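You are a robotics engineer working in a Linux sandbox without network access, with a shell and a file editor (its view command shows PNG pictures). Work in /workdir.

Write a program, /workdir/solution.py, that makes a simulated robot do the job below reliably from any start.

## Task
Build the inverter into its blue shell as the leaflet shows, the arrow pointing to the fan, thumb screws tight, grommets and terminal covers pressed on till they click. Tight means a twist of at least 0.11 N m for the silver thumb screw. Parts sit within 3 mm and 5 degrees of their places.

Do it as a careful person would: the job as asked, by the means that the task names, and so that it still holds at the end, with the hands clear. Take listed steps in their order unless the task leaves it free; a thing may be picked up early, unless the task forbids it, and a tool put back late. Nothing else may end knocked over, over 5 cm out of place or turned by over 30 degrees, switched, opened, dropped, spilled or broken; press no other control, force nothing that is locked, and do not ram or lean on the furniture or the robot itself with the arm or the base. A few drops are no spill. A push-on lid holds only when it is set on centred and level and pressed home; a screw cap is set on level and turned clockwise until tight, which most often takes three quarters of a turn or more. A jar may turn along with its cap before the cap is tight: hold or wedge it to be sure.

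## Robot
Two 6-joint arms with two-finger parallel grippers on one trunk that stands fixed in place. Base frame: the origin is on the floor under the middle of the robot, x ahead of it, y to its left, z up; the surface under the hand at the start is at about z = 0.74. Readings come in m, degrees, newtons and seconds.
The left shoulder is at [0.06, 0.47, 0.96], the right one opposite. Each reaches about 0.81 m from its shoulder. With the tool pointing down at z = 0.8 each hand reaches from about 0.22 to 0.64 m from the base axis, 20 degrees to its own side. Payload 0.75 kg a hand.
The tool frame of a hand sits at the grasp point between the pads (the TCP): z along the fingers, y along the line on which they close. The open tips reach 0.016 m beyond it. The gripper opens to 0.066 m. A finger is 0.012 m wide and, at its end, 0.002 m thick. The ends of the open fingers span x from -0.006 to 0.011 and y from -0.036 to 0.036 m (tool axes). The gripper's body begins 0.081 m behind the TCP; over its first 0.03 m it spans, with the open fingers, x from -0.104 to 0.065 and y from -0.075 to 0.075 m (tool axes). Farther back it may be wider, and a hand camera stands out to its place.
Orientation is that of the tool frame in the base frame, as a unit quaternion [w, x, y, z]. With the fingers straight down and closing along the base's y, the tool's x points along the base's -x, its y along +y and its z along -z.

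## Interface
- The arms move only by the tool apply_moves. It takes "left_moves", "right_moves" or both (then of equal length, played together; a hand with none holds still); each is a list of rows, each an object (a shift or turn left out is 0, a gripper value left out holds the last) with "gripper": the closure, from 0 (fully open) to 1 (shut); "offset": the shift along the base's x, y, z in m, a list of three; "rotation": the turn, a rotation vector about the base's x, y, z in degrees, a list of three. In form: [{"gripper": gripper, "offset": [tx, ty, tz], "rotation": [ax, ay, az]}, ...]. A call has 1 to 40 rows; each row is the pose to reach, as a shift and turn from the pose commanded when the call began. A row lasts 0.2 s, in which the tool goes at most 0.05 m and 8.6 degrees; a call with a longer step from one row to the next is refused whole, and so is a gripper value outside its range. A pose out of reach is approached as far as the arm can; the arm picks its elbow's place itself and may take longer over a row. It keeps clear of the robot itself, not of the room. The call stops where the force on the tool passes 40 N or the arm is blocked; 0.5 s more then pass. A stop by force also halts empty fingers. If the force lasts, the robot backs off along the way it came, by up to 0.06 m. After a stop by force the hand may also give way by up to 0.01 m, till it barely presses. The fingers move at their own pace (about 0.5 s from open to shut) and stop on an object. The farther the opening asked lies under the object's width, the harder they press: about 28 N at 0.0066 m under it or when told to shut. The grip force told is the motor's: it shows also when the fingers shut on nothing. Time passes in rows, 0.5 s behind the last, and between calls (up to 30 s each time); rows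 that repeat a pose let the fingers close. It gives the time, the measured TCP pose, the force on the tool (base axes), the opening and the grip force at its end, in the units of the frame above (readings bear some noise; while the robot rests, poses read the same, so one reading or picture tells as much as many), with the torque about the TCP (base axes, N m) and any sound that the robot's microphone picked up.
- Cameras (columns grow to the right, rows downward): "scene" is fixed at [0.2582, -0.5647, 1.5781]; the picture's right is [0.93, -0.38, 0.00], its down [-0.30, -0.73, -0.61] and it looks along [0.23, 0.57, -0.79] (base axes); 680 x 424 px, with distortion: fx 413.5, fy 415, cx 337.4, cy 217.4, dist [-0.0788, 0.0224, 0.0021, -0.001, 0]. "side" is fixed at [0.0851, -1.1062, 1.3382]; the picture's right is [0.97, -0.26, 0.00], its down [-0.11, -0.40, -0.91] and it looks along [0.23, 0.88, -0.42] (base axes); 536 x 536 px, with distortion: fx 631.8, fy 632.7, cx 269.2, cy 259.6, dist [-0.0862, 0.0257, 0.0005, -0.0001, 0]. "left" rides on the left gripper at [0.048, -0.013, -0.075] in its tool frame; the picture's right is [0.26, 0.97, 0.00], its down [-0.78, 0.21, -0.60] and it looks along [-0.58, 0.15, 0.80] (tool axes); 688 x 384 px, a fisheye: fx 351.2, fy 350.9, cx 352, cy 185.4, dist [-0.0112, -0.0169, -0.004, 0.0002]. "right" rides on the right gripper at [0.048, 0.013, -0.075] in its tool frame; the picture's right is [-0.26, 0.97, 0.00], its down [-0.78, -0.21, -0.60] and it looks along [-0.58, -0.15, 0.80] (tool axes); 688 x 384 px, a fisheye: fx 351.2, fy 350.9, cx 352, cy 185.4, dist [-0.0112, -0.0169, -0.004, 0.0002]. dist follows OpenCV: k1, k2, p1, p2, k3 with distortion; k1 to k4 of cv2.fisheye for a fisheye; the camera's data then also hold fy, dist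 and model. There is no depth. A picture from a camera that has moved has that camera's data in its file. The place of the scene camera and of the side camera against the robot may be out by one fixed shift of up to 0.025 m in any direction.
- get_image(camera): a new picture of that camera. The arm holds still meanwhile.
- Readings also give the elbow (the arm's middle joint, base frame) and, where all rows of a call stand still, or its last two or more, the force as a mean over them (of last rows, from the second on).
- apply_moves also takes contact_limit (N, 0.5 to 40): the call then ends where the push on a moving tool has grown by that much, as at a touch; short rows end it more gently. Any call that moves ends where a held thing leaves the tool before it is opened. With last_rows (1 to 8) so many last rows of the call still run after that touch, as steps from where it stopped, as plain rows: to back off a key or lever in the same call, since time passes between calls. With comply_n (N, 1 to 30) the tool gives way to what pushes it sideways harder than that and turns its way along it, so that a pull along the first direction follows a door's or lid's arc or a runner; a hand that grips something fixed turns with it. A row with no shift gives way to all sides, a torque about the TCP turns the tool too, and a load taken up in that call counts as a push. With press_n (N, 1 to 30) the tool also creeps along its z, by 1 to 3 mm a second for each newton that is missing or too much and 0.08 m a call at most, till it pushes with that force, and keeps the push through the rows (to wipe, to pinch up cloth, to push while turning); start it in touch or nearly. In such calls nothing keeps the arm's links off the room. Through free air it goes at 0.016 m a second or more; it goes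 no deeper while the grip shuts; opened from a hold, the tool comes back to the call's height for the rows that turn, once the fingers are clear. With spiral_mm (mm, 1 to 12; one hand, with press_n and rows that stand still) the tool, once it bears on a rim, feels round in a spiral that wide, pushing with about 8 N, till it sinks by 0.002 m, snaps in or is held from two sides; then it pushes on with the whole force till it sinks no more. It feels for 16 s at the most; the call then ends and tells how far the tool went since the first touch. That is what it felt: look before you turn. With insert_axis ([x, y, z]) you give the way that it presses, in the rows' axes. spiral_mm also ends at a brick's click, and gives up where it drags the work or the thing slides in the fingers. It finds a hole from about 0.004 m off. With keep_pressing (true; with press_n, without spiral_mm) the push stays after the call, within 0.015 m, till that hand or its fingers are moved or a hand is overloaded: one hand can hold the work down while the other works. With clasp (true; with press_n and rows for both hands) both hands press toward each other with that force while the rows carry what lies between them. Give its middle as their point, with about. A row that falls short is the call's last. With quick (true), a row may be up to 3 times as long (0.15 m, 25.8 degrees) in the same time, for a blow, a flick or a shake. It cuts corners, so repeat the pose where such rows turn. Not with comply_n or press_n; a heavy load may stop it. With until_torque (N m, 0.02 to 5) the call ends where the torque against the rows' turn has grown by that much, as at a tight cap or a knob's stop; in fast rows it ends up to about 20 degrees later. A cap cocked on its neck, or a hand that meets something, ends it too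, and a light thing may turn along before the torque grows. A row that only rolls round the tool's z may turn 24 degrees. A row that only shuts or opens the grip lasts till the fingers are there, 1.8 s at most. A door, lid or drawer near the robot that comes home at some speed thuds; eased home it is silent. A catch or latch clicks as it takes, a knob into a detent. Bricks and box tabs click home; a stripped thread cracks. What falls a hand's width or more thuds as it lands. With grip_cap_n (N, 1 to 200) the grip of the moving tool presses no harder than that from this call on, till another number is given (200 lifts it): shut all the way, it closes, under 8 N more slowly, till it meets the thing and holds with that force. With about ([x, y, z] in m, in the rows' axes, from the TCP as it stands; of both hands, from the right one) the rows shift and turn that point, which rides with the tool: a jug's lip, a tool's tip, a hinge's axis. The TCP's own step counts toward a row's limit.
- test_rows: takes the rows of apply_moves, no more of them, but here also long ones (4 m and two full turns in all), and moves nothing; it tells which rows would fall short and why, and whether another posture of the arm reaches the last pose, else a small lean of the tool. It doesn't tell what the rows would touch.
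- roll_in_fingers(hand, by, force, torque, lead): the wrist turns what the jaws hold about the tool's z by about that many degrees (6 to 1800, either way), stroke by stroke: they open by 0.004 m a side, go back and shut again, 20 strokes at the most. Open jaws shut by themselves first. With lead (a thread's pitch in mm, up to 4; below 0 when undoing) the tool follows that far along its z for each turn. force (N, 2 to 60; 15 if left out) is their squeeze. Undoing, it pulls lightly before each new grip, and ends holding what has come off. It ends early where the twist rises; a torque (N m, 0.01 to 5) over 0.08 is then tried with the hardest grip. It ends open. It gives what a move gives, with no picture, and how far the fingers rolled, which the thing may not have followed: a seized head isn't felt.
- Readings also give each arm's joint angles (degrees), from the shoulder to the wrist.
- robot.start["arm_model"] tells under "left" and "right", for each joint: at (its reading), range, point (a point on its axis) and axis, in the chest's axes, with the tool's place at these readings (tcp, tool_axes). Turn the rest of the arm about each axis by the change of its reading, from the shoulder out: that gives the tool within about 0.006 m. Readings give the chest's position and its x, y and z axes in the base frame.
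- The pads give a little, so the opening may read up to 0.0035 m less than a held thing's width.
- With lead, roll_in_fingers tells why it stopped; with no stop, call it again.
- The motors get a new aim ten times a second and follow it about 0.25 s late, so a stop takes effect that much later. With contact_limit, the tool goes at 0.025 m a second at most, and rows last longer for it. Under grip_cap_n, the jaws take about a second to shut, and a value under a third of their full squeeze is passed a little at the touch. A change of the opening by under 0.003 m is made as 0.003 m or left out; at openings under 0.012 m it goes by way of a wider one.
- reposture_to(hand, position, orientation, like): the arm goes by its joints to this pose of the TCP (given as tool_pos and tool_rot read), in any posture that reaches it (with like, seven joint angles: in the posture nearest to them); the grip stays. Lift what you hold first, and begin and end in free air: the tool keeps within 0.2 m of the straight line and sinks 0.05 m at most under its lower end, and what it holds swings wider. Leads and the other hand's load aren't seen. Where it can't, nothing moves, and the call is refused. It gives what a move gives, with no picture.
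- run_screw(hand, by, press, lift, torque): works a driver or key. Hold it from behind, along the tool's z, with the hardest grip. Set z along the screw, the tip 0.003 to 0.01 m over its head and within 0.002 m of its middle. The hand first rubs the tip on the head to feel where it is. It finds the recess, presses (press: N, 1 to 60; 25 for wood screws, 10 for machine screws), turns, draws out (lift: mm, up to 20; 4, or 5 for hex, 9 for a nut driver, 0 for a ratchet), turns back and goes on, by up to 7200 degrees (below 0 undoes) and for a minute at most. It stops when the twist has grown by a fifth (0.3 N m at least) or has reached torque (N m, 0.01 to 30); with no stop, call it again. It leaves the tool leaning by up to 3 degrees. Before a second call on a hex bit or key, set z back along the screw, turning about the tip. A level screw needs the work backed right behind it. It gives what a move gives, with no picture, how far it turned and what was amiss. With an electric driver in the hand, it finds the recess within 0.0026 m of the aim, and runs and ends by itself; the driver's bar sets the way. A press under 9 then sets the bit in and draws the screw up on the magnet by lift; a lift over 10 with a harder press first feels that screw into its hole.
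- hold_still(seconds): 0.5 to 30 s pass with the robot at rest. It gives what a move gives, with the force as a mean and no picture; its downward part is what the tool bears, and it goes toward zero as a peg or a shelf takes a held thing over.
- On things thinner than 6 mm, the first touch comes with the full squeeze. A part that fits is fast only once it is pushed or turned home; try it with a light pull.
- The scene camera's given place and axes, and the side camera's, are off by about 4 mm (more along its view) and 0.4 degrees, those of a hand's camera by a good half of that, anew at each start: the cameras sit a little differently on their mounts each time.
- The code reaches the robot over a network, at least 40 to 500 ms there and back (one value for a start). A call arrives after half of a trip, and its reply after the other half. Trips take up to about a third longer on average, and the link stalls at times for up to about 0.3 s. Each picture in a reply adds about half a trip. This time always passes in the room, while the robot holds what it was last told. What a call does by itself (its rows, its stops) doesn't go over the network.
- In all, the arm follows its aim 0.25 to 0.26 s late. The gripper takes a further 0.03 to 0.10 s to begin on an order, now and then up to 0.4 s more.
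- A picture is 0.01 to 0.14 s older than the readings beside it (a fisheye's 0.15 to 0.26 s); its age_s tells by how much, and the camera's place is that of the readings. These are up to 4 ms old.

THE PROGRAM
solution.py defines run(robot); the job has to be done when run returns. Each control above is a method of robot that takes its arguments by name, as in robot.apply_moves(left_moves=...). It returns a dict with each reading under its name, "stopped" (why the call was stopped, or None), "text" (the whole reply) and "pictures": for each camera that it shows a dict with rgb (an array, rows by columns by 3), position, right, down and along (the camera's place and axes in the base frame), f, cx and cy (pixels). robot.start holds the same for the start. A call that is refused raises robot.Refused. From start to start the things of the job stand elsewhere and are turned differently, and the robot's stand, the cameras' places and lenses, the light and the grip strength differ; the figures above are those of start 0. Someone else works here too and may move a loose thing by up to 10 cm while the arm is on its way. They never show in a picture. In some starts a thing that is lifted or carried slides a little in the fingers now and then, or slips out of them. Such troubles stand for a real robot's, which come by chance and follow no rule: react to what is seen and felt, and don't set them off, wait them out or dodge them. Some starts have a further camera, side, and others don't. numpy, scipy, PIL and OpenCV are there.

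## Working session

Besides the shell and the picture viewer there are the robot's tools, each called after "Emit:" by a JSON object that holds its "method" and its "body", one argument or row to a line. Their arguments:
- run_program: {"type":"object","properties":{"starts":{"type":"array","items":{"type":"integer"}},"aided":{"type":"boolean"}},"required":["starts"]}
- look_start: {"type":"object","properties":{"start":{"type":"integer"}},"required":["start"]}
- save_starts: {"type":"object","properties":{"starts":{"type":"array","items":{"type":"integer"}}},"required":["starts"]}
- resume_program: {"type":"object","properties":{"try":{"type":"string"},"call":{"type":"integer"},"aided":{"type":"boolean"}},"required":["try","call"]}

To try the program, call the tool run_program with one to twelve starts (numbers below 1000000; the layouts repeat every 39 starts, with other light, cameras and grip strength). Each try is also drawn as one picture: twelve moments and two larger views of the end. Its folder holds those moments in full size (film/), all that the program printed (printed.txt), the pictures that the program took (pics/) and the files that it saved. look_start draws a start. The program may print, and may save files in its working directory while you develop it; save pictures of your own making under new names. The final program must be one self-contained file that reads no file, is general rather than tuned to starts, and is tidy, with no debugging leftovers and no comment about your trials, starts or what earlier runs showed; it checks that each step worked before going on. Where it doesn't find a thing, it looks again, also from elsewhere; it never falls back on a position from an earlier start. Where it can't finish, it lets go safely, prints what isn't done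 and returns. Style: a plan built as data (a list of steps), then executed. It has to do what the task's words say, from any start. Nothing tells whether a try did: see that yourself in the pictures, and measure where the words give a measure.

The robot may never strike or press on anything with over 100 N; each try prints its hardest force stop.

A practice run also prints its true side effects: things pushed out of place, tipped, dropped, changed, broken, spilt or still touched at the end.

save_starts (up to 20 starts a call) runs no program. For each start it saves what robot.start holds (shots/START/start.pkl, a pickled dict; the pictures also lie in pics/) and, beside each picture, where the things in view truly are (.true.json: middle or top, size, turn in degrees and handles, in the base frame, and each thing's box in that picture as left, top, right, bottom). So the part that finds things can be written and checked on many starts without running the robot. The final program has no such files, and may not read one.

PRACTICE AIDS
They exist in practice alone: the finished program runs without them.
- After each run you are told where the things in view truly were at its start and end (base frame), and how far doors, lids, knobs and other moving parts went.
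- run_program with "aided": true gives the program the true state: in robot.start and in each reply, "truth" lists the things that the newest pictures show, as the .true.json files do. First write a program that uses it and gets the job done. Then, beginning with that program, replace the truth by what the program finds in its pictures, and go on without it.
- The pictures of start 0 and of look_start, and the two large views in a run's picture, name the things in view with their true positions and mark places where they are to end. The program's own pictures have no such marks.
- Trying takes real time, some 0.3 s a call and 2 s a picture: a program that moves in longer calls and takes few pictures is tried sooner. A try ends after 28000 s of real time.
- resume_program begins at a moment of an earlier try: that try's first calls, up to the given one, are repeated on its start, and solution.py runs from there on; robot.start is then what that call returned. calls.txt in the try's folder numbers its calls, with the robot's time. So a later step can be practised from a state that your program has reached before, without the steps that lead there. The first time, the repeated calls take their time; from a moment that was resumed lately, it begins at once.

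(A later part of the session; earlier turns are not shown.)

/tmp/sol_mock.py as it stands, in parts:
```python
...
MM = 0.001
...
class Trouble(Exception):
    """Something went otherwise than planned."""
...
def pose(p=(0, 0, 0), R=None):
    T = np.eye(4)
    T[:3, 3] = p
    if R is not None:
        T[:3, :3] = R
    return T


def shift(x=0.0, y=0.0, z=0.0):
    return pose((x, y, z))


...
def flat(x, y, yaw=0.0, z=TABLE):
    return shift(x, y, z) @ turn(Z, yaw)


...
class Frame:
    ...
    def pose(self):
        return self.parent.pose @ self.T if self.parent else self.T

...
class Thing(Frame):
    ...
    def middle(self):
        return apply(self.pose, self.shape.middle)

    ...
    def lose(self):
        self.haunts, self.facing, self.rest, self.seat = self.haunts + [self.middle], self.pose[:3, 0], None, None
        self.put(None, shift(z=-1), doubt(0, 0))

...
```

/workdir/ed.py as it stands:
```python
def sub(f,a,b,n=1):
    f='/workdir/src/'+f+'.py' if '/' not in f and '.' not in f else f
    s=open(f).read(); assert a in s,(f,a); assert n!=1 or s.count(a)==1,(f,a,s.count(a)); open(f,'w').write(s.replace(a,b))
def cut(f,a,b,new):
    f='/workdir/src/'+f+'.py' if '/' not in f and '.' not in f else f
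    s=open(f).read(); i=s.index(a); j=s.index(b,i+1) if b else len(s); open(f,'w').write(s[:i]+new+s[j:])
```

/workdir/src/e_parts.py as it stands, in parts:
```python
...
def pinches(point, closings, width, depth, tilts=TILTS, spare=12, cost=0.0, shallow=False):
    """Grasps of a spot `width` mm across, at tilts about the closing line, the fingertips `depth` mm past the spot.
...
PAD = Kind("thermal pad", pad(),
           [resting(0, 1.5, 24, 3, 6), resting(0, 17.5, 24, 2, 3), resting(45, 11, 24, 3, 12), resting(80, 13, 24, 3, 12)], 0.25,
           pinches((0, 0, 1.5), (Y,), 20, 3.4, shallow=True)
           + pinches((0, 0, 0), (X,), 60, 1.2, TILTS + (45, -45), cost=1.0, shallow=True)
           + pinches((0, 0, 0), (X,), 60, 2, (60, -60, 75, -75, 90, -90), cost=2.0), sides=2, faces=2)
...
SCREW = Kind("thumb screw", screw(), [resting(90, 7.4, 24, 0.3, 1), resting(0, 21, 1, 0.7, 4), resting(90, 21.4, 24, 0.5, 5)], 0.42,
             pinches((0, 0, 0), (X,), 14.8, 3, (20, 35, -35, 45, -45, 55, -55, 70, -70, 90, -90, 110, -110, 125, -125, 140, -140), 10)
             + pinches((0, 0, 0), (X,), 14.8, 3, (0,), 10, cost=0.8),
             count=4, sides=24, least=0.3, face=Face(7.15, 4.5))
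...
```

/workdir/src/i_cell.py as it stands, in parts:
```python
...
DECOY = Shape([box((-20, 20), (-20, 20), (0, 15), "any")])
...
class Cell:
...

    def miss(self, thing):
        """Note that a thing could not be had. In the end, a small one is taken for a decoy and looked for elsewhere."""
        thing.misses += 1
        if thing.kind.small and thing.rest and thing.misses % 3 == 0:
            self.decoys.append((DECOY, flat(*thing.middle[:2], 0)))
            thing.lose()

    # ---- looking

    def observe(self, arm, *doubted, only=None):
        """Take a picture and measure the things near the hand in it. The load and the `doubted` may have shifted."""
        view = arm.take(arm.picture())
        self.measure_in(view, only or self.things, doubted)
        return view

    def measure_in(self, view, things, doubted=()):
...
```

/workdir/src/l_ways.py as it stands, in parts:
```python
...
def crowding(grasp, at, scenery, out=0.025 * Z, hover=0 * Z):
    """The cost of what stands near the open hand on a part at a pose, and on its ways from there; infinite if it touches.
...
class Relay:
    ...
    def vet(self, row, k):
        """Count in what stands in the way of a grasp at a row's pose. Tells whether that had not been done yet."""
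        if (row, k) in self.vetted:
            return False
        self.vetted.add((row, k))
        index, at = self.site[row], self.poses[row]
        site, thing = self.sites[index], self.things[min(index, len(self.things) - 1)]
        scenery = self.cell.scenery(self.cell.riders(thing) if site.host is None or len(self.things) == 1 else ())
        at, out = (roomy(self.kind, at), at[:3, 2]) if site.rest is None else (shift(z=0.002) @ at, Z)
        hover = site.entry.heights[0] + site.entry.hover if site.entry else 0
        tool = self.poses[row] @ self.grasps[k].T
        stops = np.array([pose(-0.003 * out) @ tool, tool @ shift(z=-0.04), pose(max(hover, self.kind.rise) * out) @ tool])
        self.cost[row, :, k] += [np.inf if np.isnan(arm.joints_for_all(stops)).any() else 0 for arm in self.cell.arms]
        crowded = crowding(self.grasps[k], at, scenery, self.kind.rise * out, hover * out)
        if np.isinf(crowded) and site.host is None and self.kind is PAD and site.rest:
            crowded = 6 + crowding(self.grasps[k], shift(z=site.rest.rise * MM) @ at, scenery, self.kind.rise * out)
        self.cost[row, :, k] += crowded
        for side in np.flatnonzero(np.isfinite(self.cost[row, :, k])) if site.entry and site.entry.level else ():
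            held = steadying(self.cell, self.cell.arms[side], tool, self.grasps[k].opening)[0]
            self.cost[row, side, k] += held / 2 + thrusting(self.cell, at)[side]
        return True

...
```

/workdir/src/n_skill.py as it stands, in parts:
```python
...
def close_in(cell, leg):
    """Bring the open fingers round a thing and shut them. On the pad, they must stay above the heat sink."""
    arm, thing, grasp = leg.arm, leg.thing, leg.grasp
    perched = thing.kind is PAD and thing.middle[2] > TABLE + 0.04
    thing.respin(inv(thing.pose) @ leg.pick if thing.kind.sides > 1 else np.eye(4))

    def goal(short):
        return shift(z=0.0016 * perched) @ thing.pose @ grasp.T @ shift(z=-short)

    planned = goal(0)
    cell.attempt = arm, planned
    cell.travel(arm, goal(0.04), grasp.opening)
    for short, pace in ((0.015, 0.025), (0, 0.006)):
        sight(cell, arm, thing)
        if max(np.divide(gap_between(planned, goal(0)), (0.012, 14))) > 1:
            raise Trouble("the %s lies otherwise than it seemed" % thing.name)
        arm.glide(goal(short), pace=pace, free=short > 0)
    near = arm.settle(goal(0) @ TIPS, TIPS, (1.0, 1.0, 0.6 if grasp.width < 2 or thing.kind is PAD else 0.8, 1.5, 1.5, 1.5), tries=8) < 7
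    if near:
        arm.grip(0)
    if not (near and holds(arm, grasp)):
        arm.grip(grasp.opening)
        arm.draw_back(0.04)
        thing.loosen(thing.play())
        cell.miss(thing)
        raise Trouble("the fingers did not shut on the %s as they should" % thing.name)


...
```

```bash
cd /workdir && cat src/j_find.py src/k_survey.py
```

```text
# ---------------------------------------------------------------- finding things in pictures

Match = namedtuple("Match", "score gain T rest level")  # level: how high over the bench the thing's support is
TELLING = ("yellow", "red", "copper", "brass")
BENCH_WIDTH = 1025  # mm; another table stands at its right


def by_height(scenery):
    """The corners of each solid of some scenery, the lowest first."""
    return sorted((apply(T, solid.corners) for shape, T in scenery for solid in shape.solids), key=lambda corners: corners[:, 2].max())


class Chart:
    """A grid on a level of the base frame, onto which pictures are laid as if seen from above.

    `ground` is how high over the bench the support of what is looked for lies.
    """

    def __init__(self, centre, half, step, ground=0.0):
        self.step, self.level, self.ground = step, centre[2], ground
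        x, y = (c + step * np.arange(-round(h / step), round(h / step) + 1) for c, h in zip(centre, np.ones(2) * half))
        self.points = np.stack([*np.meshgrid(x, y, indexing="ij"), np.full((len(x), len(y)), centre[2])], -1).astype(np.float32)

    def cells(self, points):
        return (points[..., :2] - self.points[0, 0, :2]) / self.step

    def lay(self, view, hidden=(), rim=3 * MM):
        """Where the grid falls in a picture, and what each cell is worth: less from afar, nothing where a `hidden` shape covers or shades it."""
        eye, uv, tops = view.T[:3, 3], view.project(self.points), np.full(self.points.shape[:2], -1, np.float32)
        height = eye[2] - self.level
        for corners in by_height(hidden):
            rays = np.vstack([corners, corners * (1, 1, 0) + TABLE * Z]) - eye
            self.fill(tops, eye - rays * height / np.minimum(rays[:, 2:], -0.03), corners[:, 2].max() - TABLE)
        free = cv2.dilate(tops, np.ones((2 * round(rim / self.step) + 1,) * 2)) < self.ground - MM
        return uv, np.float32(view.sample(view.clear, uv) * free * (height ** 2 / ((self.points - eye) ** 2).sum(axis=-1)) ** 2)

    def fill(self, image, points, value):
        cv2.fillConvexPoly(image, cv2.convexHull(self.cells(points)[:, ::-1].round().astype(np.int32)), value)

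    def drape(self, scenery):
        """Raise the grid by the height of the scenery, where that is broad enough to bear a part."""
        heights, broad = np.zeros(self.points.shape[:2], np.float32), np.ones((1 + 2 * round(4 * MM / self.step),) * 2)
        for corners in by_height(scenery):
            self.fill(heights, corners, corners[:, 2].max() - TABLE)
        self.ground = cv2.morphologyEx(cv2.morphologyEx(heights, cv2.MORPH_CLOSE, broad), cv2.MORPH_OPEN, broad)
        self.points[..., 2] += self.ground

    def blur(self, image, width):
        return cv2.GaussianBlur(image, (0, 0), width / self.step)

    def share(self, views, paint, hidden=()):
        """How much of each cell has a paint, over all pictures."""
        total = weight = np.float32(0)
        for view in views:
            uv, worth = self.lay(view, hidden)
            if worth.max() > 0.05:
                total, weight = total + worth * view.sample(view.shows(paint), uv) / 255, weight + worth
        return total / (weight + 0.05) + np.zeros(self.points.shape[:2], np.float32)

    def peaks(self, image, apart, count):
        """The places of the highest values."""
        image, found = image.copy(), []
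        for _ in range(count):
            i, j = np.unravel_index(image.argmax(), image.shape)
            if image[i, j] > 0.05:
                found.append(self.points[i, j].astype(float))
                cv2.circle(image, (int(j), int(i)), round(apart / self.step), 0, -1)
        return found


def evidence(view, paint, uv):
    """For (1) or against (-1) a paint at some pixels. Bare bench speaks against it most."""
    like, bench = (view.sample(view.shows(p), uv) / np.float32(255) for p in (paint, "bench"))
    return like - (1 - like) * (0.25 + 0.75 * bench)


def match(views, shape, rests, at, hidden=(), level=0.0):
    """The resting pose near a point in which a shape best explains the best few pictures, or None."""
    step = float(np.clip(shape.radius / 18, 0.8 * MM, 5 * MM))
    margin = round((0.45 * shape.radius + 4 * MM) / step)
    chart = Chart(at, 1.25 * shape.radius + margin * step, step, level)
    inner = (slice(margin, -margin),) * 2
    laid = [(view, *chart.lay(view, hidden, 0)) for view in views if norm(view.T[:3, 3] - at) < 0.45]
    laid = [(view.T[:3, 3], worth, {p: worth * evidence(view, p, uv) for p in set(shape.paints) - {"", "any"}})
            for view, uv, worth in sorted(laid, key=lambda one: -one[2][inner].sum())[:3]]
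    points, best = chart.points[inner], None
    for rest in rests if laid else ():
        for T in spins(np.eye(4), rest.turns):
            T = shift(at[0], at[1], TABLE + level) @ T @ rest.T
            T[:2, 3] += at[:2] - apply(T, shape.middle)[:2]
            gain, most = 0, 0
            for eye, worth, votes in laid:
                solid = shape.cast(apply(inv(T), eye), unit(points.reshape(-1, 3) - eye) @ T[:3, :3])[1]
                paints = shape.paints[solid].reshape(points.shape[:2])
                stencils = {p: np.float32(paints == p) * (3 if p in TELLING and p != shape.paints[0] else 1) for p in votes}
                own = sum(cv2.matchTemplate(votes[p], stencils[p], cv2.TM_CCORR) for p in votes)
                gain = gain + (own + 3 * cv2.dilate(own, np.ones((2 * round(1.6 * MM / step) + 1,) * 2))) / 4
                most = most + cv2.matchTemplate(worth + np.float32(0.05), sum(stencils.values()), cv2.TM_CCORR)
            i, j = np.unravel_index(gain.argmax(), gain.shape)
            if best is None or gain[i, j] * step ** 2 > best.gain:
                best = Match(gain[i, j] / most[i, j], gain[i, j] * step ** 2, shift((i - margin) * step, (j - margin) * step) @ T, rest, level)
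    return best


def without_lines(image, length):
    """An image less the straight streaks in it that are at least so many cells long."""
    streaks, half = 0, length // 2
    for angle in np.radians(np.arange(0, 180, 12)):
        end = np.round(half * np.array([np.cos(angle), np.sin(angle)])).astype(int)
        line = cv2.line(np.zeros((2 * half + 1,) * 2, np.uint8), (half - end).tolist(), (half + end).tolist(), 1)
        streaks = np.maximum(streaks, cv2.morphologyEx(image, cv2.MORPH_OPEN, line))
    return image - streaks


def search(views, kind, centre, half, hidden=(), count=1, supports=()):
    """The best matches for a kind of thing within an area, on the bench or else on top of `supports`; the best first."""
    size, height, found = kind.shape.radius, TABLE + apply(kind.rests[0].T, kind.shape.middle)[2], []
    chart = Chart(np.r_[centre[:2], height], half, np.clip(size / 8, 1.5 * MM, 6 * MM))
    chart.drape(supports)
    share = chart.blur(chart.share(views, kind.shape.paints[0], hidden) * (chart.ground > 0 if supports else 1), size / 8)
    if kind.small:
        share = without_lines(share, round(3.5 * size / chart.step))
    share = chart.blur(cv2.morphologyEx(share, cv2.MORPH_OPEN, np.ones((1 + round(7 * MM / chart.step),) * 2)), size / 3)
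    crowded = kind in (FAN, OUTLET)
    spots = chart.peaks(share, (0.5 if crowded else 1.2) * size, count + 1 + 3 * (crowded or size < 0.04))
    matches = [match(views, kind.shape, kind.rests, spot, hidden, round(spot[2] - height, 4)) for spot in spots]
    for one in sorted(filter(None, matches), key=lambda m: -m.gain * max(m.score, 0)):
        if all(norm((one.T - other.T)[:2, 3]) > 0.9 * size for other in found):
            found.append(one)
    return found


def largest_patch(mask):
    count, labels, stats, _ = cv2.connectedComponentsWithStats(np.uint8(mask))
    return labels == 1 + stats[1:, cv2.CC_STAT_AREA].argmax() if count > 1 else None


def find_bounds(views):
    """Where the bench ends, as a flat shape of what lies round it, and where the leaflet stands; each with its pose."""
    chart = Chart((0.52, 0, TABLE), (0.38, 0.75), 4 * MM)
    top = largest_patch(cv2.morphologyEx(np.uint8(chart.share(views, "bench") > 0.5), cv2.MORPH_OPEN, np.ones((4, 4))))
    if top is None:
        raise Trouble("the bench is not to be seen")
    x, y = (np.where(top, chart.points[..., k], np.nan) / MM for k in (0, 1))
    near = np.percentile(np.nanmin(x[:, top.any(axis=0)], axis=0), 25)
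    rows = y[top.any(axis=1)][3:90]
    left = np.median(np.nanmax(rows, axis=1))
    right = max(np.percentile(np.nanmin(rows, axis=1), 8), left - BENCH_WIDTH)
    bounds = [(Shape([box(*sides, (-1, 0), "any") for sides in (
        ((0, near), (-900, 900)), ((0, 1000), (-900, right)), ((0, 1000), (left, 900)))], 20.0), shift(z=TABLE))]
    paper = (chart.share(views, "paper", bounds) > 0.4) & (chart.points[..., 0] > near * MM + 0.3)
    paper = largest_patch(cv2.morphologyEx(np.uint8(paper), cv2.MORPH_CLOSE, np.ones((5, 5))))
    if paper is not None and paper.sum() > 100:
        corners = cv2.approxPolyDP(cv2.convexHull(chart.points[paper][:, :2].copy()), 0.012, True)[:, 0]
        sides = [(a, b) for a, b in zip(corners, np.roll(corners, -1, axis=0)) if abs(wrap(heading(b - a) + 90)) < 30]
        for a, b in sorted(sides, key=lambda side: -norm(side[1] - side[0]))[:1]:
            bounds.append((leaflet(), flat(*(a + b) / 2, heading(b - a) + 90)))
    return bounds


# ---------------------------------------------------------------- looking over the bench

TOUR = [(0.28, 0.46), (0.28, 0.26), (0.28, 0.06), (0.47, 0.06), (0.47, 0.26), (0.47, 0.46), (0.65, 0.4), (0.65, 0.22), (0.63, 0.04)]
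HOLDERS = {RACK: FAN, STAND: LINER}
WHOLE_BENCH = (0.48, 0.0), (0.31, 0.58)
FARTHEST = 0.78  # from a shoulder, at which anything could be taken


def calibrate(cell):
    """Find how each camera sits on its hand, and park the arms."""
    for arm in cell.arms:
        seen = arm.sight_fingers(cell.robot.start["pictures"][arm.side])
        arm.swing_to(PARKED)
        if not (seen or arm.sight_fingers(arm.picture())):
            raise Trouble("the %s camera does not show its fingers" % arm.side)


def tour(cell):
    """Pictures of the whole bench, from each hand over its own half."""
    views = []
    for arm, (x, y) in itertools.product(cell.arms, TOUR):
        with suppress(Blind):
            views.append(cell.look_at((x, -y * arm.chain.sense, TABLE), 0.25, arms=[arm]))
    return views


def revisit(cell, views, things):
    """Measure things in earlier pictures, which also tells better where those were taken from."""
    present = [arm.reply for arm in cell.arms]
    for view in views:
        view.arm.read(view.reply)
        cell.measure_in(view, things)
    for arm, reply in zip(cell.arms, present):
        arm.read(reply)
    for view in views:
        view.T = view.arm.chain.forward(view.q + view.arm.joints.offset) @ view.arm.camera.T


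def supports(cell, kind):
    """The large things on which a kind of thing would show if it had fallen there."""
    paint = kind.shape.paints[0]
    return [t for t in cell.things if not (t.lost or t.kind.small or paint in t.shape.paints)
            and (paint != "silver" or t.shape.paints[0] in ("blue", "wood")) or not t.watched]


def known(cell, kind, atop=False):
    """What is not to be mistaken for a kind of thing: all that has been found, but for what it may lie on, and what is round the bench."""
    holder = STRIP if kind.small else {LINER: STAND, PAD: STAND, FAN: RACK, OUTLET: RACK}.get(kind)
    beyond = [(shape, shift(x=-0.014) @ T) for shape, T in cell.bounds[:1] if kind not in (LOWER, UPPER)]
    return cell.scenery(supports(cell, kind) if atop else cell.all(holder))[:-1] + beyond + cell.decoys


def oriented(views, thing, T):
    """A pose or its reverse, whichever the pictures show the thing's marks for; if they do not, as it was facing before."""
    def marks(T):
        places, half, paint = thing.kind.marks
        return sum(Chart(p, half * MM, MM).share(views, paint).mean() for p in apply(T, np.array(places) * MM)) + 0.02 * T[:3, 0] @ thing.facing

    return max(spins(T, 2), key=marks) if thing.kind.marks else T


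def likeliest(views, shape, rests, spot, hidden, level):
    """The match for a thing whose paint does not tell how it lies. Of each rest's match and its reverse, the edges tell the true one."""
    def cover(one):
        spread = carried(pose(R=one.T[:3, :3].T), doubt([2.5, 2.5, one.rest.rise], [one.rest.lean, one.rest.lean, 6]))
        return sum(fit_shape(view, shape, one.T, spread, (20, 14, 10, 6, 4, 2, 2)).cover for view in views) + one.score / 2

    found = list(filter(None, (match(views, shape, [rest], spot, hidden, level) for rest in rests)))
    reverses = [one._replace(T=pose(one.T[:3, 3], turn(Z, 180)[:3, :3] @ one.T[:3, :3])) for one in found if one.rest.lying]
    return max(found + reverses, key=cover, default=None)


def inspect(cell, thing, kind, spot, level):
    """Look closely whether a lost thing lies at a spot, and how; from another side too if one picture leaves doubt."""
    views, rests, strip = [], [*kind.rests, *kind.fallen * bool(thing.haunts)], cell.one(STRIP)
    vague = thing.kind is PAD or len(rests) > len(kind.rests)
    if thing.kind is SCREW and strip.shape.depth(apply(inv(strip.pose), [np.r_[spot[:2], TABLE + 0.007]]))[0] < 0:
        rests, level = SCREW.rests[1:], 0
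    with suppress(Blind):
        while len(views) < 2:
            views.append(cell.look_at(spot, 0.14 + 0.8 * kind.shape.radius, unlike=views[0] if views else None))
            found = (likeliest if vague else match)(views, kind.shape, rests, spot, known(cell, thing.kind, level > 0), level)
            if found is None or found.score < kind.sure or vague and len(views) == 1:
                continue
            thing.lie(oriented(views, thing, found.T), found.rest, 2, 10)
            if level or thing.haunts and not kind.small and thing.kind is not LOWER:
                thing.loosen(thing.leeway([0, 0, 4], [5, 5, 0]))
            cell.measure_in(views[-1], cell.riders(thing), [thing])
            doubtful = len(views) == 1 and found.score < 0.65
            if max([fit.cover for fit in views[-1].fits.values()], default=0) > kind.least + (0.3 if doubtful else 0.1):
                return
            thing.lose()
            thing.haunts.pop()


def find(cell, views, kind, centre, half):
    """Look for the lost things of a kind in an area of some pictures, then on top of other things. Tells whether all have been found."""
    lost = [t for t in cell.all(kind) if t.lost]
    whole = replace(kind, shape=joined(cell.riders(lost[0])), rests=kind.rests[:1] if kind is SCREW else kind.rests)
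    for atop in (False, True):
        below = [(t.shape, t.pose) for t in supports(cell, kind) if atop]
        for found in search(views, whole, centre, half, known(cell, kind, atop), len(lost), below) if lost else ():
            if lost and found.score > kind.sure / 2 and min(norm((found.T[:3, 3] - arm.chain.shoulder)[:2]) for arm in cell.arms) < FARTHEST:
                inspect(cell, lost[0], whole, apply(found.T, kind.shape.middle), found.level)
                lost = [t for t in lost if t.lost]
    return not lost


def seek(cell, thing):
    """Find a lost thing again: near where it last was, or else anywhere on the bench. Tells whether it was found."""
    views = []
    for spot in [np.r_[haunt[:2], TABLE] for haunt in thing.haunts[:-3:-1]]:
        for k in range(2):
            with suppress(Blind):
                views.append(cell.look_at(spot, 0.26, unlike=views[-1] if k and views else None))
                if find(cell, views, thing.kind, spot, 0.13):
                    return True
    views += tour(cell)
    if cell.decoys and find(cell, views, thing.kind, *WHOLE_BENCH):
        return True
    cell.decoys.clear()
    return find(cell, views, thing.kind, *WHOLE_BENCH)


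def make_out(cell, views, thing):
    """Find a large thing in some pictures; a holder, under what it holds. The red terminal tells the fan end from the other one."""
    def worth(found):
        red = Chart(apply(found.T, (0.0271, -0.013, 0.047)), 0.005, MM).share(views, "red").mean() if thing.kind is FAN else 0
        return -found.gain * max(found.score, 0) * (0.2 + red)

    held = [t.middle for t in cell.all(HOLDERS.get(thing.kind))]
    for found in sorted(search(views, thing.kind, *((held[0], 0.08) if held else WHOLE_BENCH), known(cell, thing.kind)), key=worth)[:1]:
        if found.score > thing.kind.sure:
            T = min(spins(found.T, 2), key=lambda T: apply(inv(T), held[0])[1]) if held else oriented(views, thing, found.T)
            thing.lie(T, found.rest, 10, 5)


def survey(cell):
    """Find all things: the large ones, by which the cameras are placed, then the small ones."""
    views = tour(cell)
    for kinds in ((LOWER, UPPER, LINER), (BOARD, FAN, OUTLET, RACK, STAND, STRIP)):
        cell.bounds = find_bounds(views)
        things = [cell.add(kind) for kind in kinds]
        for thing in filter(lambda thing: thing.lost, things * 2):
            make_out(cell, views, thing)
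        revisit(cell, views, things)
        for thing in things:
            if not (thing.lost or thing.kind in HOLDERS or any(thing in view.fits for view in views)):
                thing.lose()
    for thing in filter(lambda thing: thing.lost, cell.things):
        with suppress(Trouble):
            if thing.kind in HOLDERS:
                make_out(cell, views, thing)
            elif not find(cell, views, thing.kind, *WHOLE_BENCH):
                seek(cell, thing)
    for kind in (PAD, RED_COVER, BLACK_COVER, GROMMET, SCREW):
        for _ in range(kind.count):
            cell.add(kind)
        with suppress(Trouble):
            find(cell, views, kind, *WHOLE_BENCH)
```

```bash
cd /workdir && cat src/g_world.py | sed -n 60,170p; cat src/h_arm.py
```

```text
        A[self.slot] = self.slope(parent)
        self.belief.P = A @ self.belief.P @ A.T
        self.T = inv(parent.pose) @ self.pose if parent else self.pose
        self.parent = parent


class Joints(Frame):
    """The tool's pose by the joints' readings `q`, each of which is off by an unknown `offset`."""

    def __init__(self, belief, chain, q):
        super().__init__(belief, None, None, np.diag(np.array([1.0, 0.5, 0.7, 2.5, 1.2, 2.5]) ** 2))
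        self.chain, self.q, self.offset = chain, q, np.zeros(6)

    @property
    def pose(self):
        return self.chain.forward(self.q + self.offset)

    def slope(self, against=None):
        H = np.zeros((6, len(self.belief.P)))
        H[:, self.slot] = adjoint(pose(R=self.pose[:3, :3].T)) @ self.chain.jacobian(self.q + self.offset)
        return H

    def correct(self, step):
        self.offset = self.offset + step


class Thing(Frame):
    """`rest` tells how a thing lies while it is loose, `seat` where in the case it has been built in.

    `berth` is where it was last let go; `haunts` are places where it was; `misses` counts the vain tries to take it.
    """

    def __init__(self, belief, kind):
        super().__init__(belief, None, shift(z=-1), doubt(0, 0))
        self.kind, self.shape, self.name = kind, kind.shape, kind.name
        self.rest = self.seat = self.berth = None
        self.haunts, self.facing = [], np.zeros(3)
        self.watched, self.misses = True, 0

    @property
    def lost(self):
        return self.rest is None and self.parent is None

    @property
    def middle(self):
        return apply(self.pose, self.shape.middle)

    def leeway(self, mm, degrees):
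        """A covariance in the thing's own axes from spreads along and about the base's axes."""
        spread = carried(pose(R=self.pose[:3, :3].T), doubt(mm, degrees))
        if self.kind.small:
            spread[5], spread[:, 5] = 0, 0
        return spread

    def play(self):
        """How far a touch may have shifted the thing."""
        if self.parent:
            return doubt([0.5, 0.5, 1.5], [2, 2, 0]) if self.kind.small else doubt([1.5, 1.5, 0.7], [1.2, 0.7, 1])
        return self.leeway([6, 6, self.rest.rise / 2], [self.rest.lean / 2, self.rest.lean / 2, 10 if self.kind.small else 3])

    def lie(self, T, rest, mm, degrees):
        """Take the thing to rest about here, give or take a shift on the bench and a turn about the vertical."""
        self.parent, self.T, self.rest = None, T, rest
        self.loosen(self.leeway([mm, mm, rest.rise], [rest.lean, rest.lean, degrees]), 0.0)

    def lose(self):
        self.haunts, self.facing, self.rest, self.seat = self.haunts + [self.middle], self.pose[:3, 0], None, None
        self.put(None, shift(z=-1), doubt(0, 0))

    def respin(self, S):
        """Turn the thing's frame by a turn under which it looks the same."""
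        P, A = self.belief.P, adjoint(inv(S))
        P[self.slot] = A @ P[self.slot]
        P[:, self.slot] = P[:, self.slot] @ A.T
        self.T = self.T @ S


def measure(view, frame, shape, hidden_by=(), least=0.4, floor=doubt(0.15, 0.12), jolt=None):
    """Fit a shape where its frame is believed to be, and learn from the fit if that is a good one.

    `jolt` is a covariance by which the frame may have moved unnoticed. Returns the fit, and whether it was believed.
    """
    view.T = view.frame.pose
    guess, slope = frame.pose, frame.slope(view.frame)
    spread = slope @ frame.belief.P @ slope.T + floor
    points, depth = shape.corners[::max(1, len(shape.corners) // 24)], 0
    if isinstance(shape, Face):  # a rim's size is not seen well enough to tell how far away it is
        ray = np.r_[unit(apply(inv(guess), view.T[:3, 3]) - shape.middle), 0, 0, 0]
        depth = np.outer(ray, ray) * 0.005 ** 2
        spread = spread + depth

    def fit_within(spread):
        sway = np.sqrt([np.trace(carried(shift(*-p), spread - depth)[:3, :3]) for p in points])
        pixels = np.median(sway * view.f[0] / np.linalg.norm(apply(guess, points) - view.T[:3, 3], axis=1))
        return fit_shape(view, shape, guess, spread, [r for r in (40, 28, 20, 14, 10) if r < 2.5 * pixels] + [6, 4, 2, 2], hidden_by)

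    def surprise(fit):
        change = twist(inv(guess) @ fit.T)
        return change @ np.linalg.solve(spread, change)

    fit = fit_within(spread)
    if jolt is not None and (fit.cover < 0.85 or surprise(fit) > 14):
        other = fit_within(spread + jolt)
        if other.cover > max(least, fit.cover + (-0.03 if surprise(fit) > 14 else 0.08)) and other.seen > 0.7 * fit.seen:
            frame.loosen(jolt)
            fit, spread = other, spread + jolt
    believed = fit.cover >= least and fit.seen >= 12 and surprise(fit) < 30
    if believed:
        frame.belief.learn(slope, spread, twist(inv(guess) @ fit.T), fit.spread)
        view.T = view.frame.pose
    return fit, believed


# ---------------------------------------------------------------- driving an arm

STIFFNESS = np.array([2.4, 4.6, 4.0, 0.7, 2.3, 0.15])  # N m for each degree
JUMP = np.array([0.18, 0.2, 0.3, 0.25, 0.45, 0.35])  # degrees by which each joint slips as it breaks free
CHANCE = np.random.default_rng(0)


class Arm:
    """One arm. `q` is where its joints are read, `aim` where they were told to go, `tool` where the fingers truly are."""

    def __init__(self, robot, side, belief):
        self.robot, self.side, self.chain = robot, side, Chain(side)
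        self.joints = Joints(belief, self.chain, np.delete(robot.start[side + "_joint angles"], 2))
        self.tool = Frame(belief, self.joints, np.eye(4), doubt(0.8, 0.3))
        self.clicked = self.busy = False
        self.read(robot.start)
        mount = inv(self.chain.forward(self.q)) @ View(robot.start["pictures"][side]).T
        self.camera = Frame(belief, self.tool, mount, doubt([2.5, 2.5, 4.0], 0.25))
        self.aim, self.aim_known = self.q.copy(), False
        self.bias, self.drag = np.zeros(6), np.zeros(6)
        self.load = self.leg = self.partner = self.view = None
        self.greys, self.spoilt, self.clockwise = [], [], self.chain.sense * np.eye(6)[5]

    @property
    def q(self):
        return self.joints.q

    def read(self, reply):
        self.reply = reply
        self.clicked |= any(line.startswith("heard") and ("snap" in line or "click" in line) for line in reply["text"].splitlines())
        self.gap = reply[self.side + "_finger_gap"] / MM
        self.force, self.moment = (np.array(reply[self.side + key]) for key in ("_contact_force", "_moment"))
        w, x, y, z = reply[self.side + "_tool_rot"]
        self.note(pose(reply[self.side + "_tool_pos"], Rotation.from_quat([x, y, z, w]).as_matrix()),
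                  np.delete(reply[self.side + "_joint angles"], 2))

    def note(self, T, q):
        """Take in the tool's pose as read. What the offsets leave unexplained fades as the posture changes."""
        for _ in range(2):
            J = self.chain.jacobian(q) / np.array([1e-4] * 3 + [1e-3] * 3)[:, None]
            now = self.chain.forward(q)
            miss = np.r_[(T - now)[:3, 3] / 1e-4, now[:3, :3] @ twist(inv(now) @ T)[3:] / 1e-3]
            q = q + np.linalg.solve(J.T @ J + np.eye(6) / 0.1 ** 2, J.T @ miss)
        moved = norm((q - self.q) * (1, 1, 1, 0.5, 0.5, 0.3))
        kept = np.exp(-moved / 40)
        self.tool.T = untwist(kept * twist(self.tool.T))
        self.tool.loosen((1 - kept ** 2) * doubt(0.9, 0.35) + min(1.0, moved) * doubt(0.12, 0.05), kept)
        self.joints.q = q

    def joints_for_all(self, poses):
        """The readings at which the fingers truly have each of these poses; NaN where they cannot."""
        return self.chain.inverse(poses @ inv(self.tool.T)) - self.joints.offset

    def joints_for(self, T):
        q = self.joints_for_all(T)
        return None if np.isnan(q[0]) else q

    def reach(self, T):
        q = self.joints_for(T)
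        if q is None:
            raise Trouble("a place is out of the %s arm's reach" % self.side)
        return q

    def pose_at(self, q):
        return self.chain.forward(q + self.joints.offset) @ self.tool.T

    # ---- moving

    def lead(self, q, strain):
        """The aim that holds joints at q against weight, with a share of each one's friction (-1 to 1) taken up."""
        sag, friction = lag(self.chain, q)
        return q - sag - self.bias + (friction + self.drag) * strain

    def aims_for(self, path):
        """The aims that take the joints along a path, and leave them at its end with no strain."""
        aims, q, strain = [], self.q, np.zeros(6)
        for goal in path:
            strain, q = np.clip(strain + (goal - q) / 0.1, -1, 1), goal
            aims.append(self.lead(goal, strain))
        return aims + [aims[-1], self.lead(q, 0)]

    def rows_for(self, aims):
        first, rows = self.chain.forward(self.aim), []
        for T in map(self.chain.forward, aims):
            rows.append({"offset": (T - first)[:3, 3].tolist(), "rotation": np.degrees(twist(T @ inv(first))[3:]).tolist()})
        return rows

    def play(self, aims, gap=None, **options):
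        """Send joint aims as rows, splitting those that are too long. The fingers close at once, and open only on arrival."""
        steps = []
        for a, b in zip([self.aim] + list(aims), aims):
            metres, degrees = gap_between(self.chain.forward(a), self.chain.forward(b))
            rolling = self.aim_known and not (a - b)[:5].any()
            rows = abs(a - b)[5] / 22.0 if rolling else max(metres / 0.046, degrees / 8.0, abs(a - b)[5] / 12.0)
            steps += list(np.linspace(a, b, 2 + int(rows))[1:])
        while steps:
            now, steps = steps[:40], steps[40:]
            rows = self.rows_for(now)
            if gap is not None and (gap < self.gap or not steps):
                for row in rows if gap < self.gap else rows[-5:]:
                    row["gripper"] = float(np.clip(1 - gap / FINGER_TRAVEL, 0, 1))
            self.read(self.robot.apply_moves(**{self.side + "_moves": rows}, **options))
            self.aim = np.array(now[-1])
            hitch = self.reply["stopped"] or "hand out of reach" in self.reply["text"] and "kept back by the robot's own limits"
            if hitch:
                for arm in (self, self.partner) if self.reply["stopped"] else (self,):
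                    arm.read(self.reply)
                    arm.lose_aim()
                if self.load and "left the tool" in hitch:
                    self.drop()
                raise Stopped("the %s hand was %s" % (self.side, hitch))

    def lose_aim(self):
        """The robot has set the aim by itself; it can only be guessed until the next absolute order."""
        self.aim, self.aim_known = self.lead(self.q, 0), False

    def regain_aim(self):
        """An absolute order is refused while the hands are very close; then this one first backs off towards its shoulder."""
        if not self.aim_known:
            try:
                self.swing_to(self.q)
            except self.robot.Refused:
                away = 0.03 * (unit((self.chain.shoulder - self.tool.pose[:3, 3]) * (1, 1, 0)) + Z)
                self.read(self.robot.apply_moves(**{self.side + "_moves": [{"offset": (k * away).tolist()} for k in (1, 2, 2)]}))
                self.swing_to(self.q)

    def relax(self):
        """Stay here, and press on nothing."""
        self.play([self.lead(self.q, 0)] * 2)

    def unload(self):
        self.load, self.busy, self.bias, self.drag = None, False, np.zeros(6), np.zeros(6)

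    def drop(self):
        """Give the load up for lost."""
        self.load.lose()
        self.unload()
        self.grip(self.leg.grasp.opening)

    @property
    def touches(self):
        """Whether something bears the hand up. Of the force's parts, only the vertical one is told well enough."""
        return self.force[2] > 7

    def steer(self, path, gap=None, free=True):
        """Take the joints along a path. In free air, what they fall short by is allowed for from then on."""
        start = self.q
        self.play(self.aims_for(path), gap)
        miss, late = self.q - path[-1], path[-1] - ([start] + list(path))[len(path) // 2]
        if free and np.abs(miss).max() > 4:
            self.aim_known, self.bias = False, np.zeros(6)
            raise Stopped("the %s hand has not got where it was sent" % self.side)
        if free and not self.touches:
            sure = (np.abs(late) > 0.3) & (late * (path[-1] - start) > 0)
            self.bias += np.where(sure, np.where(np.abs(miss) > 0.4, 0.8, 0.35) * miss, 0)

    def line(self, goal, pace=0.025):
        """Joints along the straight line to a pose, slowing towards its end."""
        start = self.tool.pose
        metres, degrees = gap_between(start, goal)
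        whole = left = max(metres, degrees * 4 * MM, 0.1 * MM)
        path = []
        while left > 0:
            left = max(0.0, left - np.clip(0.45 * left, 0.8 * MM, pace))
            path.append(self.reach(blend(start, goal, 1 - left / whole)))
        return path

    def glide(self, goal, gap=None, pace=0.025, free=True):
        self.steer(self.line(goal, pace), gap, free)

    def draw_back(self, distance):
        self.glide(self.tool.pose @ shift(z=-distance), pace=0.012, free=False)

    def leverage(self, spot):
        """The twist of a frame on the tool for each degree of each joint, and the degrees that take it a metre along its z.

        One joint alone keeps it truest. A second one joins in only where the first would lead it too far aside.
        """
        J = adjoint(inv(self.tool.T @ spot)) @ self.joints.slope()[:, self.joints.slot]
        way = np.eye(6)[max((0, 1, 2, 4), key=lambda j: abs(unit(J[:3, j])[2]))]
        if abs(unit(J[:3] @ way)[2]) < 0.8:
            pairs = (J[:3] * np.isin(range(6), pair) for pair in itertools.combinations(range(5), 2))
            way = max((np.linalg.solve(A.T @ A + MM ** 2 * np.eye(6), A[2]) for A in pairs), key=J[2].dot)
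        return J, way / (J[2] @ way)

    def nudge(self, step):
        """Move joints by a little, and learn from how far they got."""
        goal, way = self.q + step, np.sign(step)
        count = int(np.clip(np.abs(step).max() / 0.25, 1, 5))
        self.play([self.lead(q, way) for q in np.linspace(self.q, goal, count + 1)[1:]] + [self.lead(goal, way), self.lead(goal, 0)])
        miss = np.clip(self.q - goal, -1, 1) * np.abs(way) * (not self.touches)
        self.bias += 0.35 * miss
        self.drag = np.clip(self.drag - 0.25 * miss * way, -0.15, 0.8)

    def settle(self, goal, spot, slack, short=0.0, tries=10):
        """Bring a frame on the tool to `short` above its goal, on the arc by which `advance` goes there.

        `slack` is the miss that will do, in mm and degrees. Joints slip by jumps, so this takes some tries.
        Returns the miss that is left, in units of the slack.
        """
        scale = np.r_[np.array(slack[:3]) * MM, np.radians(slack[3:])]
        for k in range(tries + 1):
            J, way = self.leverage(spot)
            slide = np.eye(6) - np.outer(J @ way * (1, 1, 0, 1, 1, 1), np.eye(6)[2]) * (short > 0)
            miss = (slide @ twist(inv(self.tool.pose @ spot) @ goal) + (0, 0, short, 0, 0, 0)) / scale
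            if np.abs(miss).max() < 1 + 0.1 * k or k == tries or self.touches:
                return np.abs(miss).max()
            J = slide @ J / scale[:, None]
            moving = CHANCE.random((3000, 6)) < 0.5
            A = J * moving[:, None]
            steps = np.linalg.solve(A.transpose(0, 2, 1) @ A + 0.3 * np.eye(6), (miss @ A)[..., None])[..., 0]
            steps += moving * CHANCE.normal(size=steps.shape) * JUMP * CHANCE.random((len(steps), 1))
            steps[np.abs(steps) < 0.7 * JUMP] = 0
            cost = ((miss - steps @ J.T) ** 2).sum(axis=1) + (steps != 0) @ (0.2 * JUMP * np.linalg.norm(J, axis=0)) ** 2
            self.nudge(steps[np.argmin(cost + 0.3 * (steps ** 2).sum(axis=1) + 1e3 * ~steps.any(axis=1))])

    def advance(self, spot, distance):
        """Move a frame on the tool a little way down its z."""
        self.play(self.aims_for(np.linspace(self.q, self.q - self.leverage(spot)[1] * distance, 4)[1:]))

    def swing_to(self, q):
        """Go to joints through free air by an absolute order, after which the aim is known."""
        aim = self.lead(q, np.clip((q - self.q) / 0.5, -1, 1))
        T = self.chain.forward(aim)
        x, y, z, w = Rotation.from_matrix(T[:3, :3]).as_quat()
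        self.read(self.robot.reposture_to(hand=self.side, position=T[:3, 3].tolist(), orientation=[w, x, y, z],
                                          like=np.insert(aim, 2, 0).tolist()))
        self.aim, self.aim_known = aim, True

    def grip(self, gap, **options):
        """Open or shut the fingers to a gap in mm."""
        self.play([self.aim] * 2, gap, **options)

    def yielding(self, force, point):
        """By how many degrees the aims must lead the joints for a force (base axes) at a point of the tool (tool axes)."""
        J = np.degrees(self.chain.jacobian(self.q + self.joints.offset))
        return J.T @ np.r_[force, np.cross(self.tool.pose[:3, :3] @ point, force)] / STIFFNESS

    def tremor(self, spot, reach, rows):
        """Changes of the aims that shake a frame on the tool by `reach`, and end in a rest.

        Only the pitch is stiff enough to keep a part sliding; meanwhile the rolls sweep it sideways.
        """
        lever, beats = np.linalg.norm(self.leverage(spot)[0][:3], axis=0), 2 * np.pi * (np.arange(rows) + 0.5)
        waves = np.c_[np.zeros((rows, 3)), np.sin(beats / rows) * (min(reach / lever[3], 1.5) + 0.3),
                      np.sign(np.sin(beats / 4)) * (reach / lever[4] + 0.5), np.sin(beats / 8)]
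        return np.pad(waves, ((1, 2), (0, 0)))

    def rub(self, goal, spot, force, reach):
        """Press a frame on the tool down its z and rub it about, so that it slips in where it has caught."""
        q, down = self.reach(goal), -(goal @ spot)[:3, 2]
        strain = np.clip((self.reach(pose(0.01 * down) @ goal) - q) / 0.4, -1, 1) * (1, 1, 1, 0, 0, 0)
        self.play(self.lead(q, strain) + self.yielding(force * down, spot[:3, 3]) + self.tremor(spot, reach, 16))

    # ---- seeing

    def take(self, picture):
        """A picture of this hand's camera, placed as well as is known, with the fingers masked."""
        view = self.view = View(picture, self.greys)
        view.arm, view.reply, view.q, view.fingers = self, self.reply, self.q, fingers(round(self.gap * 2) / 2)
        view.frame, view.T = self.camera, self.camera.pose
        width, height = view.size
        rays = view.rays(np.stack(np.meshgrid(np.arange(1, width, 3), np.arange(1, height, 3)), -1))
        own = self.camera.T
        hidden = (view.fingers.cast(own[:3, 3], rays @ own[:3, :3].T)[1] >= 0) | (rays[:, 2] < 0.5)
        hidden = cv2.resize(hidden.reshape((height + 1) // 3, -1).astype(np.uint8), (width, height), interpolation=cv2.INTER_NEAREST)
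        view.clear = 1 - cv2.dilate(hidden, np.ones((5, 5), np.uint8))
        return view

    def picture(self):
        return self.robot.get_image(camera=self.side)["pictures"][self.side]

    def sight_fingers(self, picture):
        """Find how the camera sits on the hand from the open fingers in its picture. Tells whether they were seen."""
        view = View(picture)
        view.frame = self.camera
        return measure(view, self.tool, fingers(round(self.gap * 2) / 2), floor=doubt(0.1, 0.1), least=0.3)[1]
```

```bash
cd /workdir && cat > /tmp/e1.py <<'EOF'
from ed import *
cut('src/i_cell.py', '''        """Note that a thing could not be had. In the end''', '''    # ---- looking''',
'''        """Note that a thing could not be had. A small one is looked for anew if it may have rolled; in the end it is taken for a decoy."""
        thing.misses += 1
        if thing.kind.small and thing.rest and (thing.rest.lying or thing.misses % 3 == 0):
            self.decoys += [(DECOY, flat(*thing.middle[:2], 0))] * (thing.misses % 3 == 0)
            thing.lose()

''')
sub('src/n_skill.py', '''            raise Trouble("the %s lies otherwise than it seemed" % thing.name)''',
'''            cell.miss(thing)
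            raise Trouble("the %s lies otherwise than it seemed" % thing.name)''')
sub('src/e_parts.py', '''pinches((0, 0, 0), (X,), 14.8, 3, (20, 35, -35, 45, -45, 55, -55, 70, -70, 90, -90, 110, -110, 125, -125, 140, -140), 10)
             + pinches((0, 0, 0), (X,), 14.8, 3, (0,), 10, cost=0.8),''',
'''pinches((0, 0, 0), (X,), 13.6, 3, (20, 35, -35, 45, -45, 55, -55, 70, -70, 90, -90, 110, -110, 125, -125, 140, -140), 11.2)
             + pinches((0, 0, 0), (X,), 13.6, 3, (0,), 11.2, cost=0.8),''')
sub('src/l_ways.py', '''        if np.isinf(crowded) and site.host is None and self.kind is PAD and site.rest:
            crowded = 6 + crowding(self.grasps[k], shift(z=site.rest.rise * MM) @ at, scenery, self.kind.rise * out)
''', '''        if np.isinf(crowded) and site.host is None and site.rest and (self.kind is PAD or at[0, 3] < 0.21):
            benefit = shift(z=site.rest.rise * MM) if self.kind is PAD else shift(x=0.008)
            crowded = 6 + crowding(self.grasps[k], benefit @ at, scenery, self.kind.rise * out)
''')
sub('src/l_ways.py', '''        """Count in what stands in the way of a grasp at a row's pose. Tells whether that had not been done yet."""''',
'''        """Count in what stands in the way of a grasp at a row's pose. Tells whether that had not been done yet.

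        The pad, and what lies close to the robot's deck, get the benefit of the doubt about their places, at a price.
        """''')
EOF
PYTHONPATH=$PYTHONPATH:. python /tmp/e1.py && sed -n '/def miss/,/looking/p' src/i_cell.py && python build.py && cat ck.py | head -40; ls runs/048_start133/*.pkl | head -30; cat exp/hook.py | wc -l
```

```text
    def miss(self, thing):
        """Note that a thing could not be had. A small one is looked for anew if it may have rolled; in the end it is taken for a decoy."""
        thing.misses += 1
        if thing.kind.small and thing.rest and (thing.rest.lying or thing.misses % 3 == 0):
            self.decoys += [(DECOY, flat(*thing.middle[:2], 0))] * (thing.misses % 3 == 0)
            thing.lose()

    # ---- looking
3184 lines
"""offline restore of a run's checkpoint: cell=load_ck('040_start21',1624)"""
from dry import *
import dev,dry
_src=open('/workdir/exp/hook.py').read(); _a=_src.index('def _names'); _b=_src.index('def checkpoint'); _c=_src.index('def restore'); _d=_src.index("@around(None,'stand_case')")
COUNT=[0]; CALLS={}
exec(_src[_a:_b]+_src[_c:_d])
def load_ck(run,n):
    s=int(run.split('start')[1])%39
    class R: start=start_of(s)
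    cell=Cell(R); d=pickle.load(open(f'/workdir/runs/{run}/ck{n:04d}.pkl','rb')); restore(cell,d); dry.CELL=cell
    return cell
def remaining(cell): return [st for st in PLAN if free_seats(cell,st)]
def go(cell,steps=None):
    LOG.clear(); PICS.clear(); snap(cell,'start'); st=Stances(cell); steps=steps or remaining(cell); t0=time.time()
    try:
        while steps:
            step=steps[0]; stand_case(cell,st,steps)
            try: leg=fetch(cell,step)
            except NoWay:
                LOG.append('NOWAY'); st.barred.append((step,cell.one(LOWER).pose))
                if len(st.barred)>4: raise
                continue
            T=leg.site.host.pose@leg.place; q=leg.arm.joints_for(T@leg.grasp.T)
            LOG.append(f"{step.kind.name[:3] if not step.kind is SCREW else 'scr'}{leg.arm.side[0].upper()}{slant(leg.grasp) or ''}:{eff(leg,leg.pick):.1f},{eff(leg,T):.1f}(sh{q[1]:.0f} el{q[2]:.0f})")
            th=leg.thing; th.put(leg.site.host,leg.place,doubt(1,1)); th.rest=None; th.seat=leg.site.seat
            if not free_seats(cell,step): steps.pop(0)
    except Trouble as e: LOG.append('TROUBLE '+str(e))
    print(f'{time.time()-t0:.0f}s',' '.join(LOG),flush=True)
    snap(cell,'end'); P=PICS[:11]+PICS[11:][-1:]; P+=[P[0]*0]*(-len(P)%4); cv2.imwrite('v/ck.png',np.vstack([np.hstack(P[i:i+4]) for i in range(0,len(P),4)]))
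if __name__=='__main__':
    for a in sys.argv[1:]:
        r,n=a.split(':'); print(a,end=' '); go(load_ck(r if '_' in r else '040_start'+r,int(n)))
runs/048_start133/ck0069.pkl
runs/048_start133/ck0121.pkl
runs/048_start133/ck0198.pkl
runs/048_start133/ck0217.pkl
runs/048_start133/ck0300.pkl
runs/048_start133/ck0303.pkl
runs/048_start133/ck0325.pkl
runs/048_start133/ck0328.pkl
runs/048_start133/ck0350.pkl
runs/048_start133/ck0479.pkl
runs/048_start133/ck0501.pkl
runs/048_start133/ck0504.pkl
runs/048_start133/ck0524.pkl
runs/048_start133/ck0525.pkl
runs/048_start133/ck0551.pkl
runs/048_start133/ck0585.pkl
runs/048_start133/ck0659.pkl
runs/048_start133/ck0736.pkl
runs/048_start133/ck0764.pkl
runs/048_start133/ck0805.pkl
runs/048_start133/ck0808.pkl
runs/048_start133/ck0864.pkl
runs/048_start133/ck0978.pkl
runs/048_start133/ck1104.pkl
runs/048_start133/ck1250.pkl
runs/048_start133/ck1403.pkl
runs/048_start133/ck1456.pkl
runs/048_start133/o001.pkl
runs/048_start133/o002.pkl
runs/048_start133/o003.pkl
218
```

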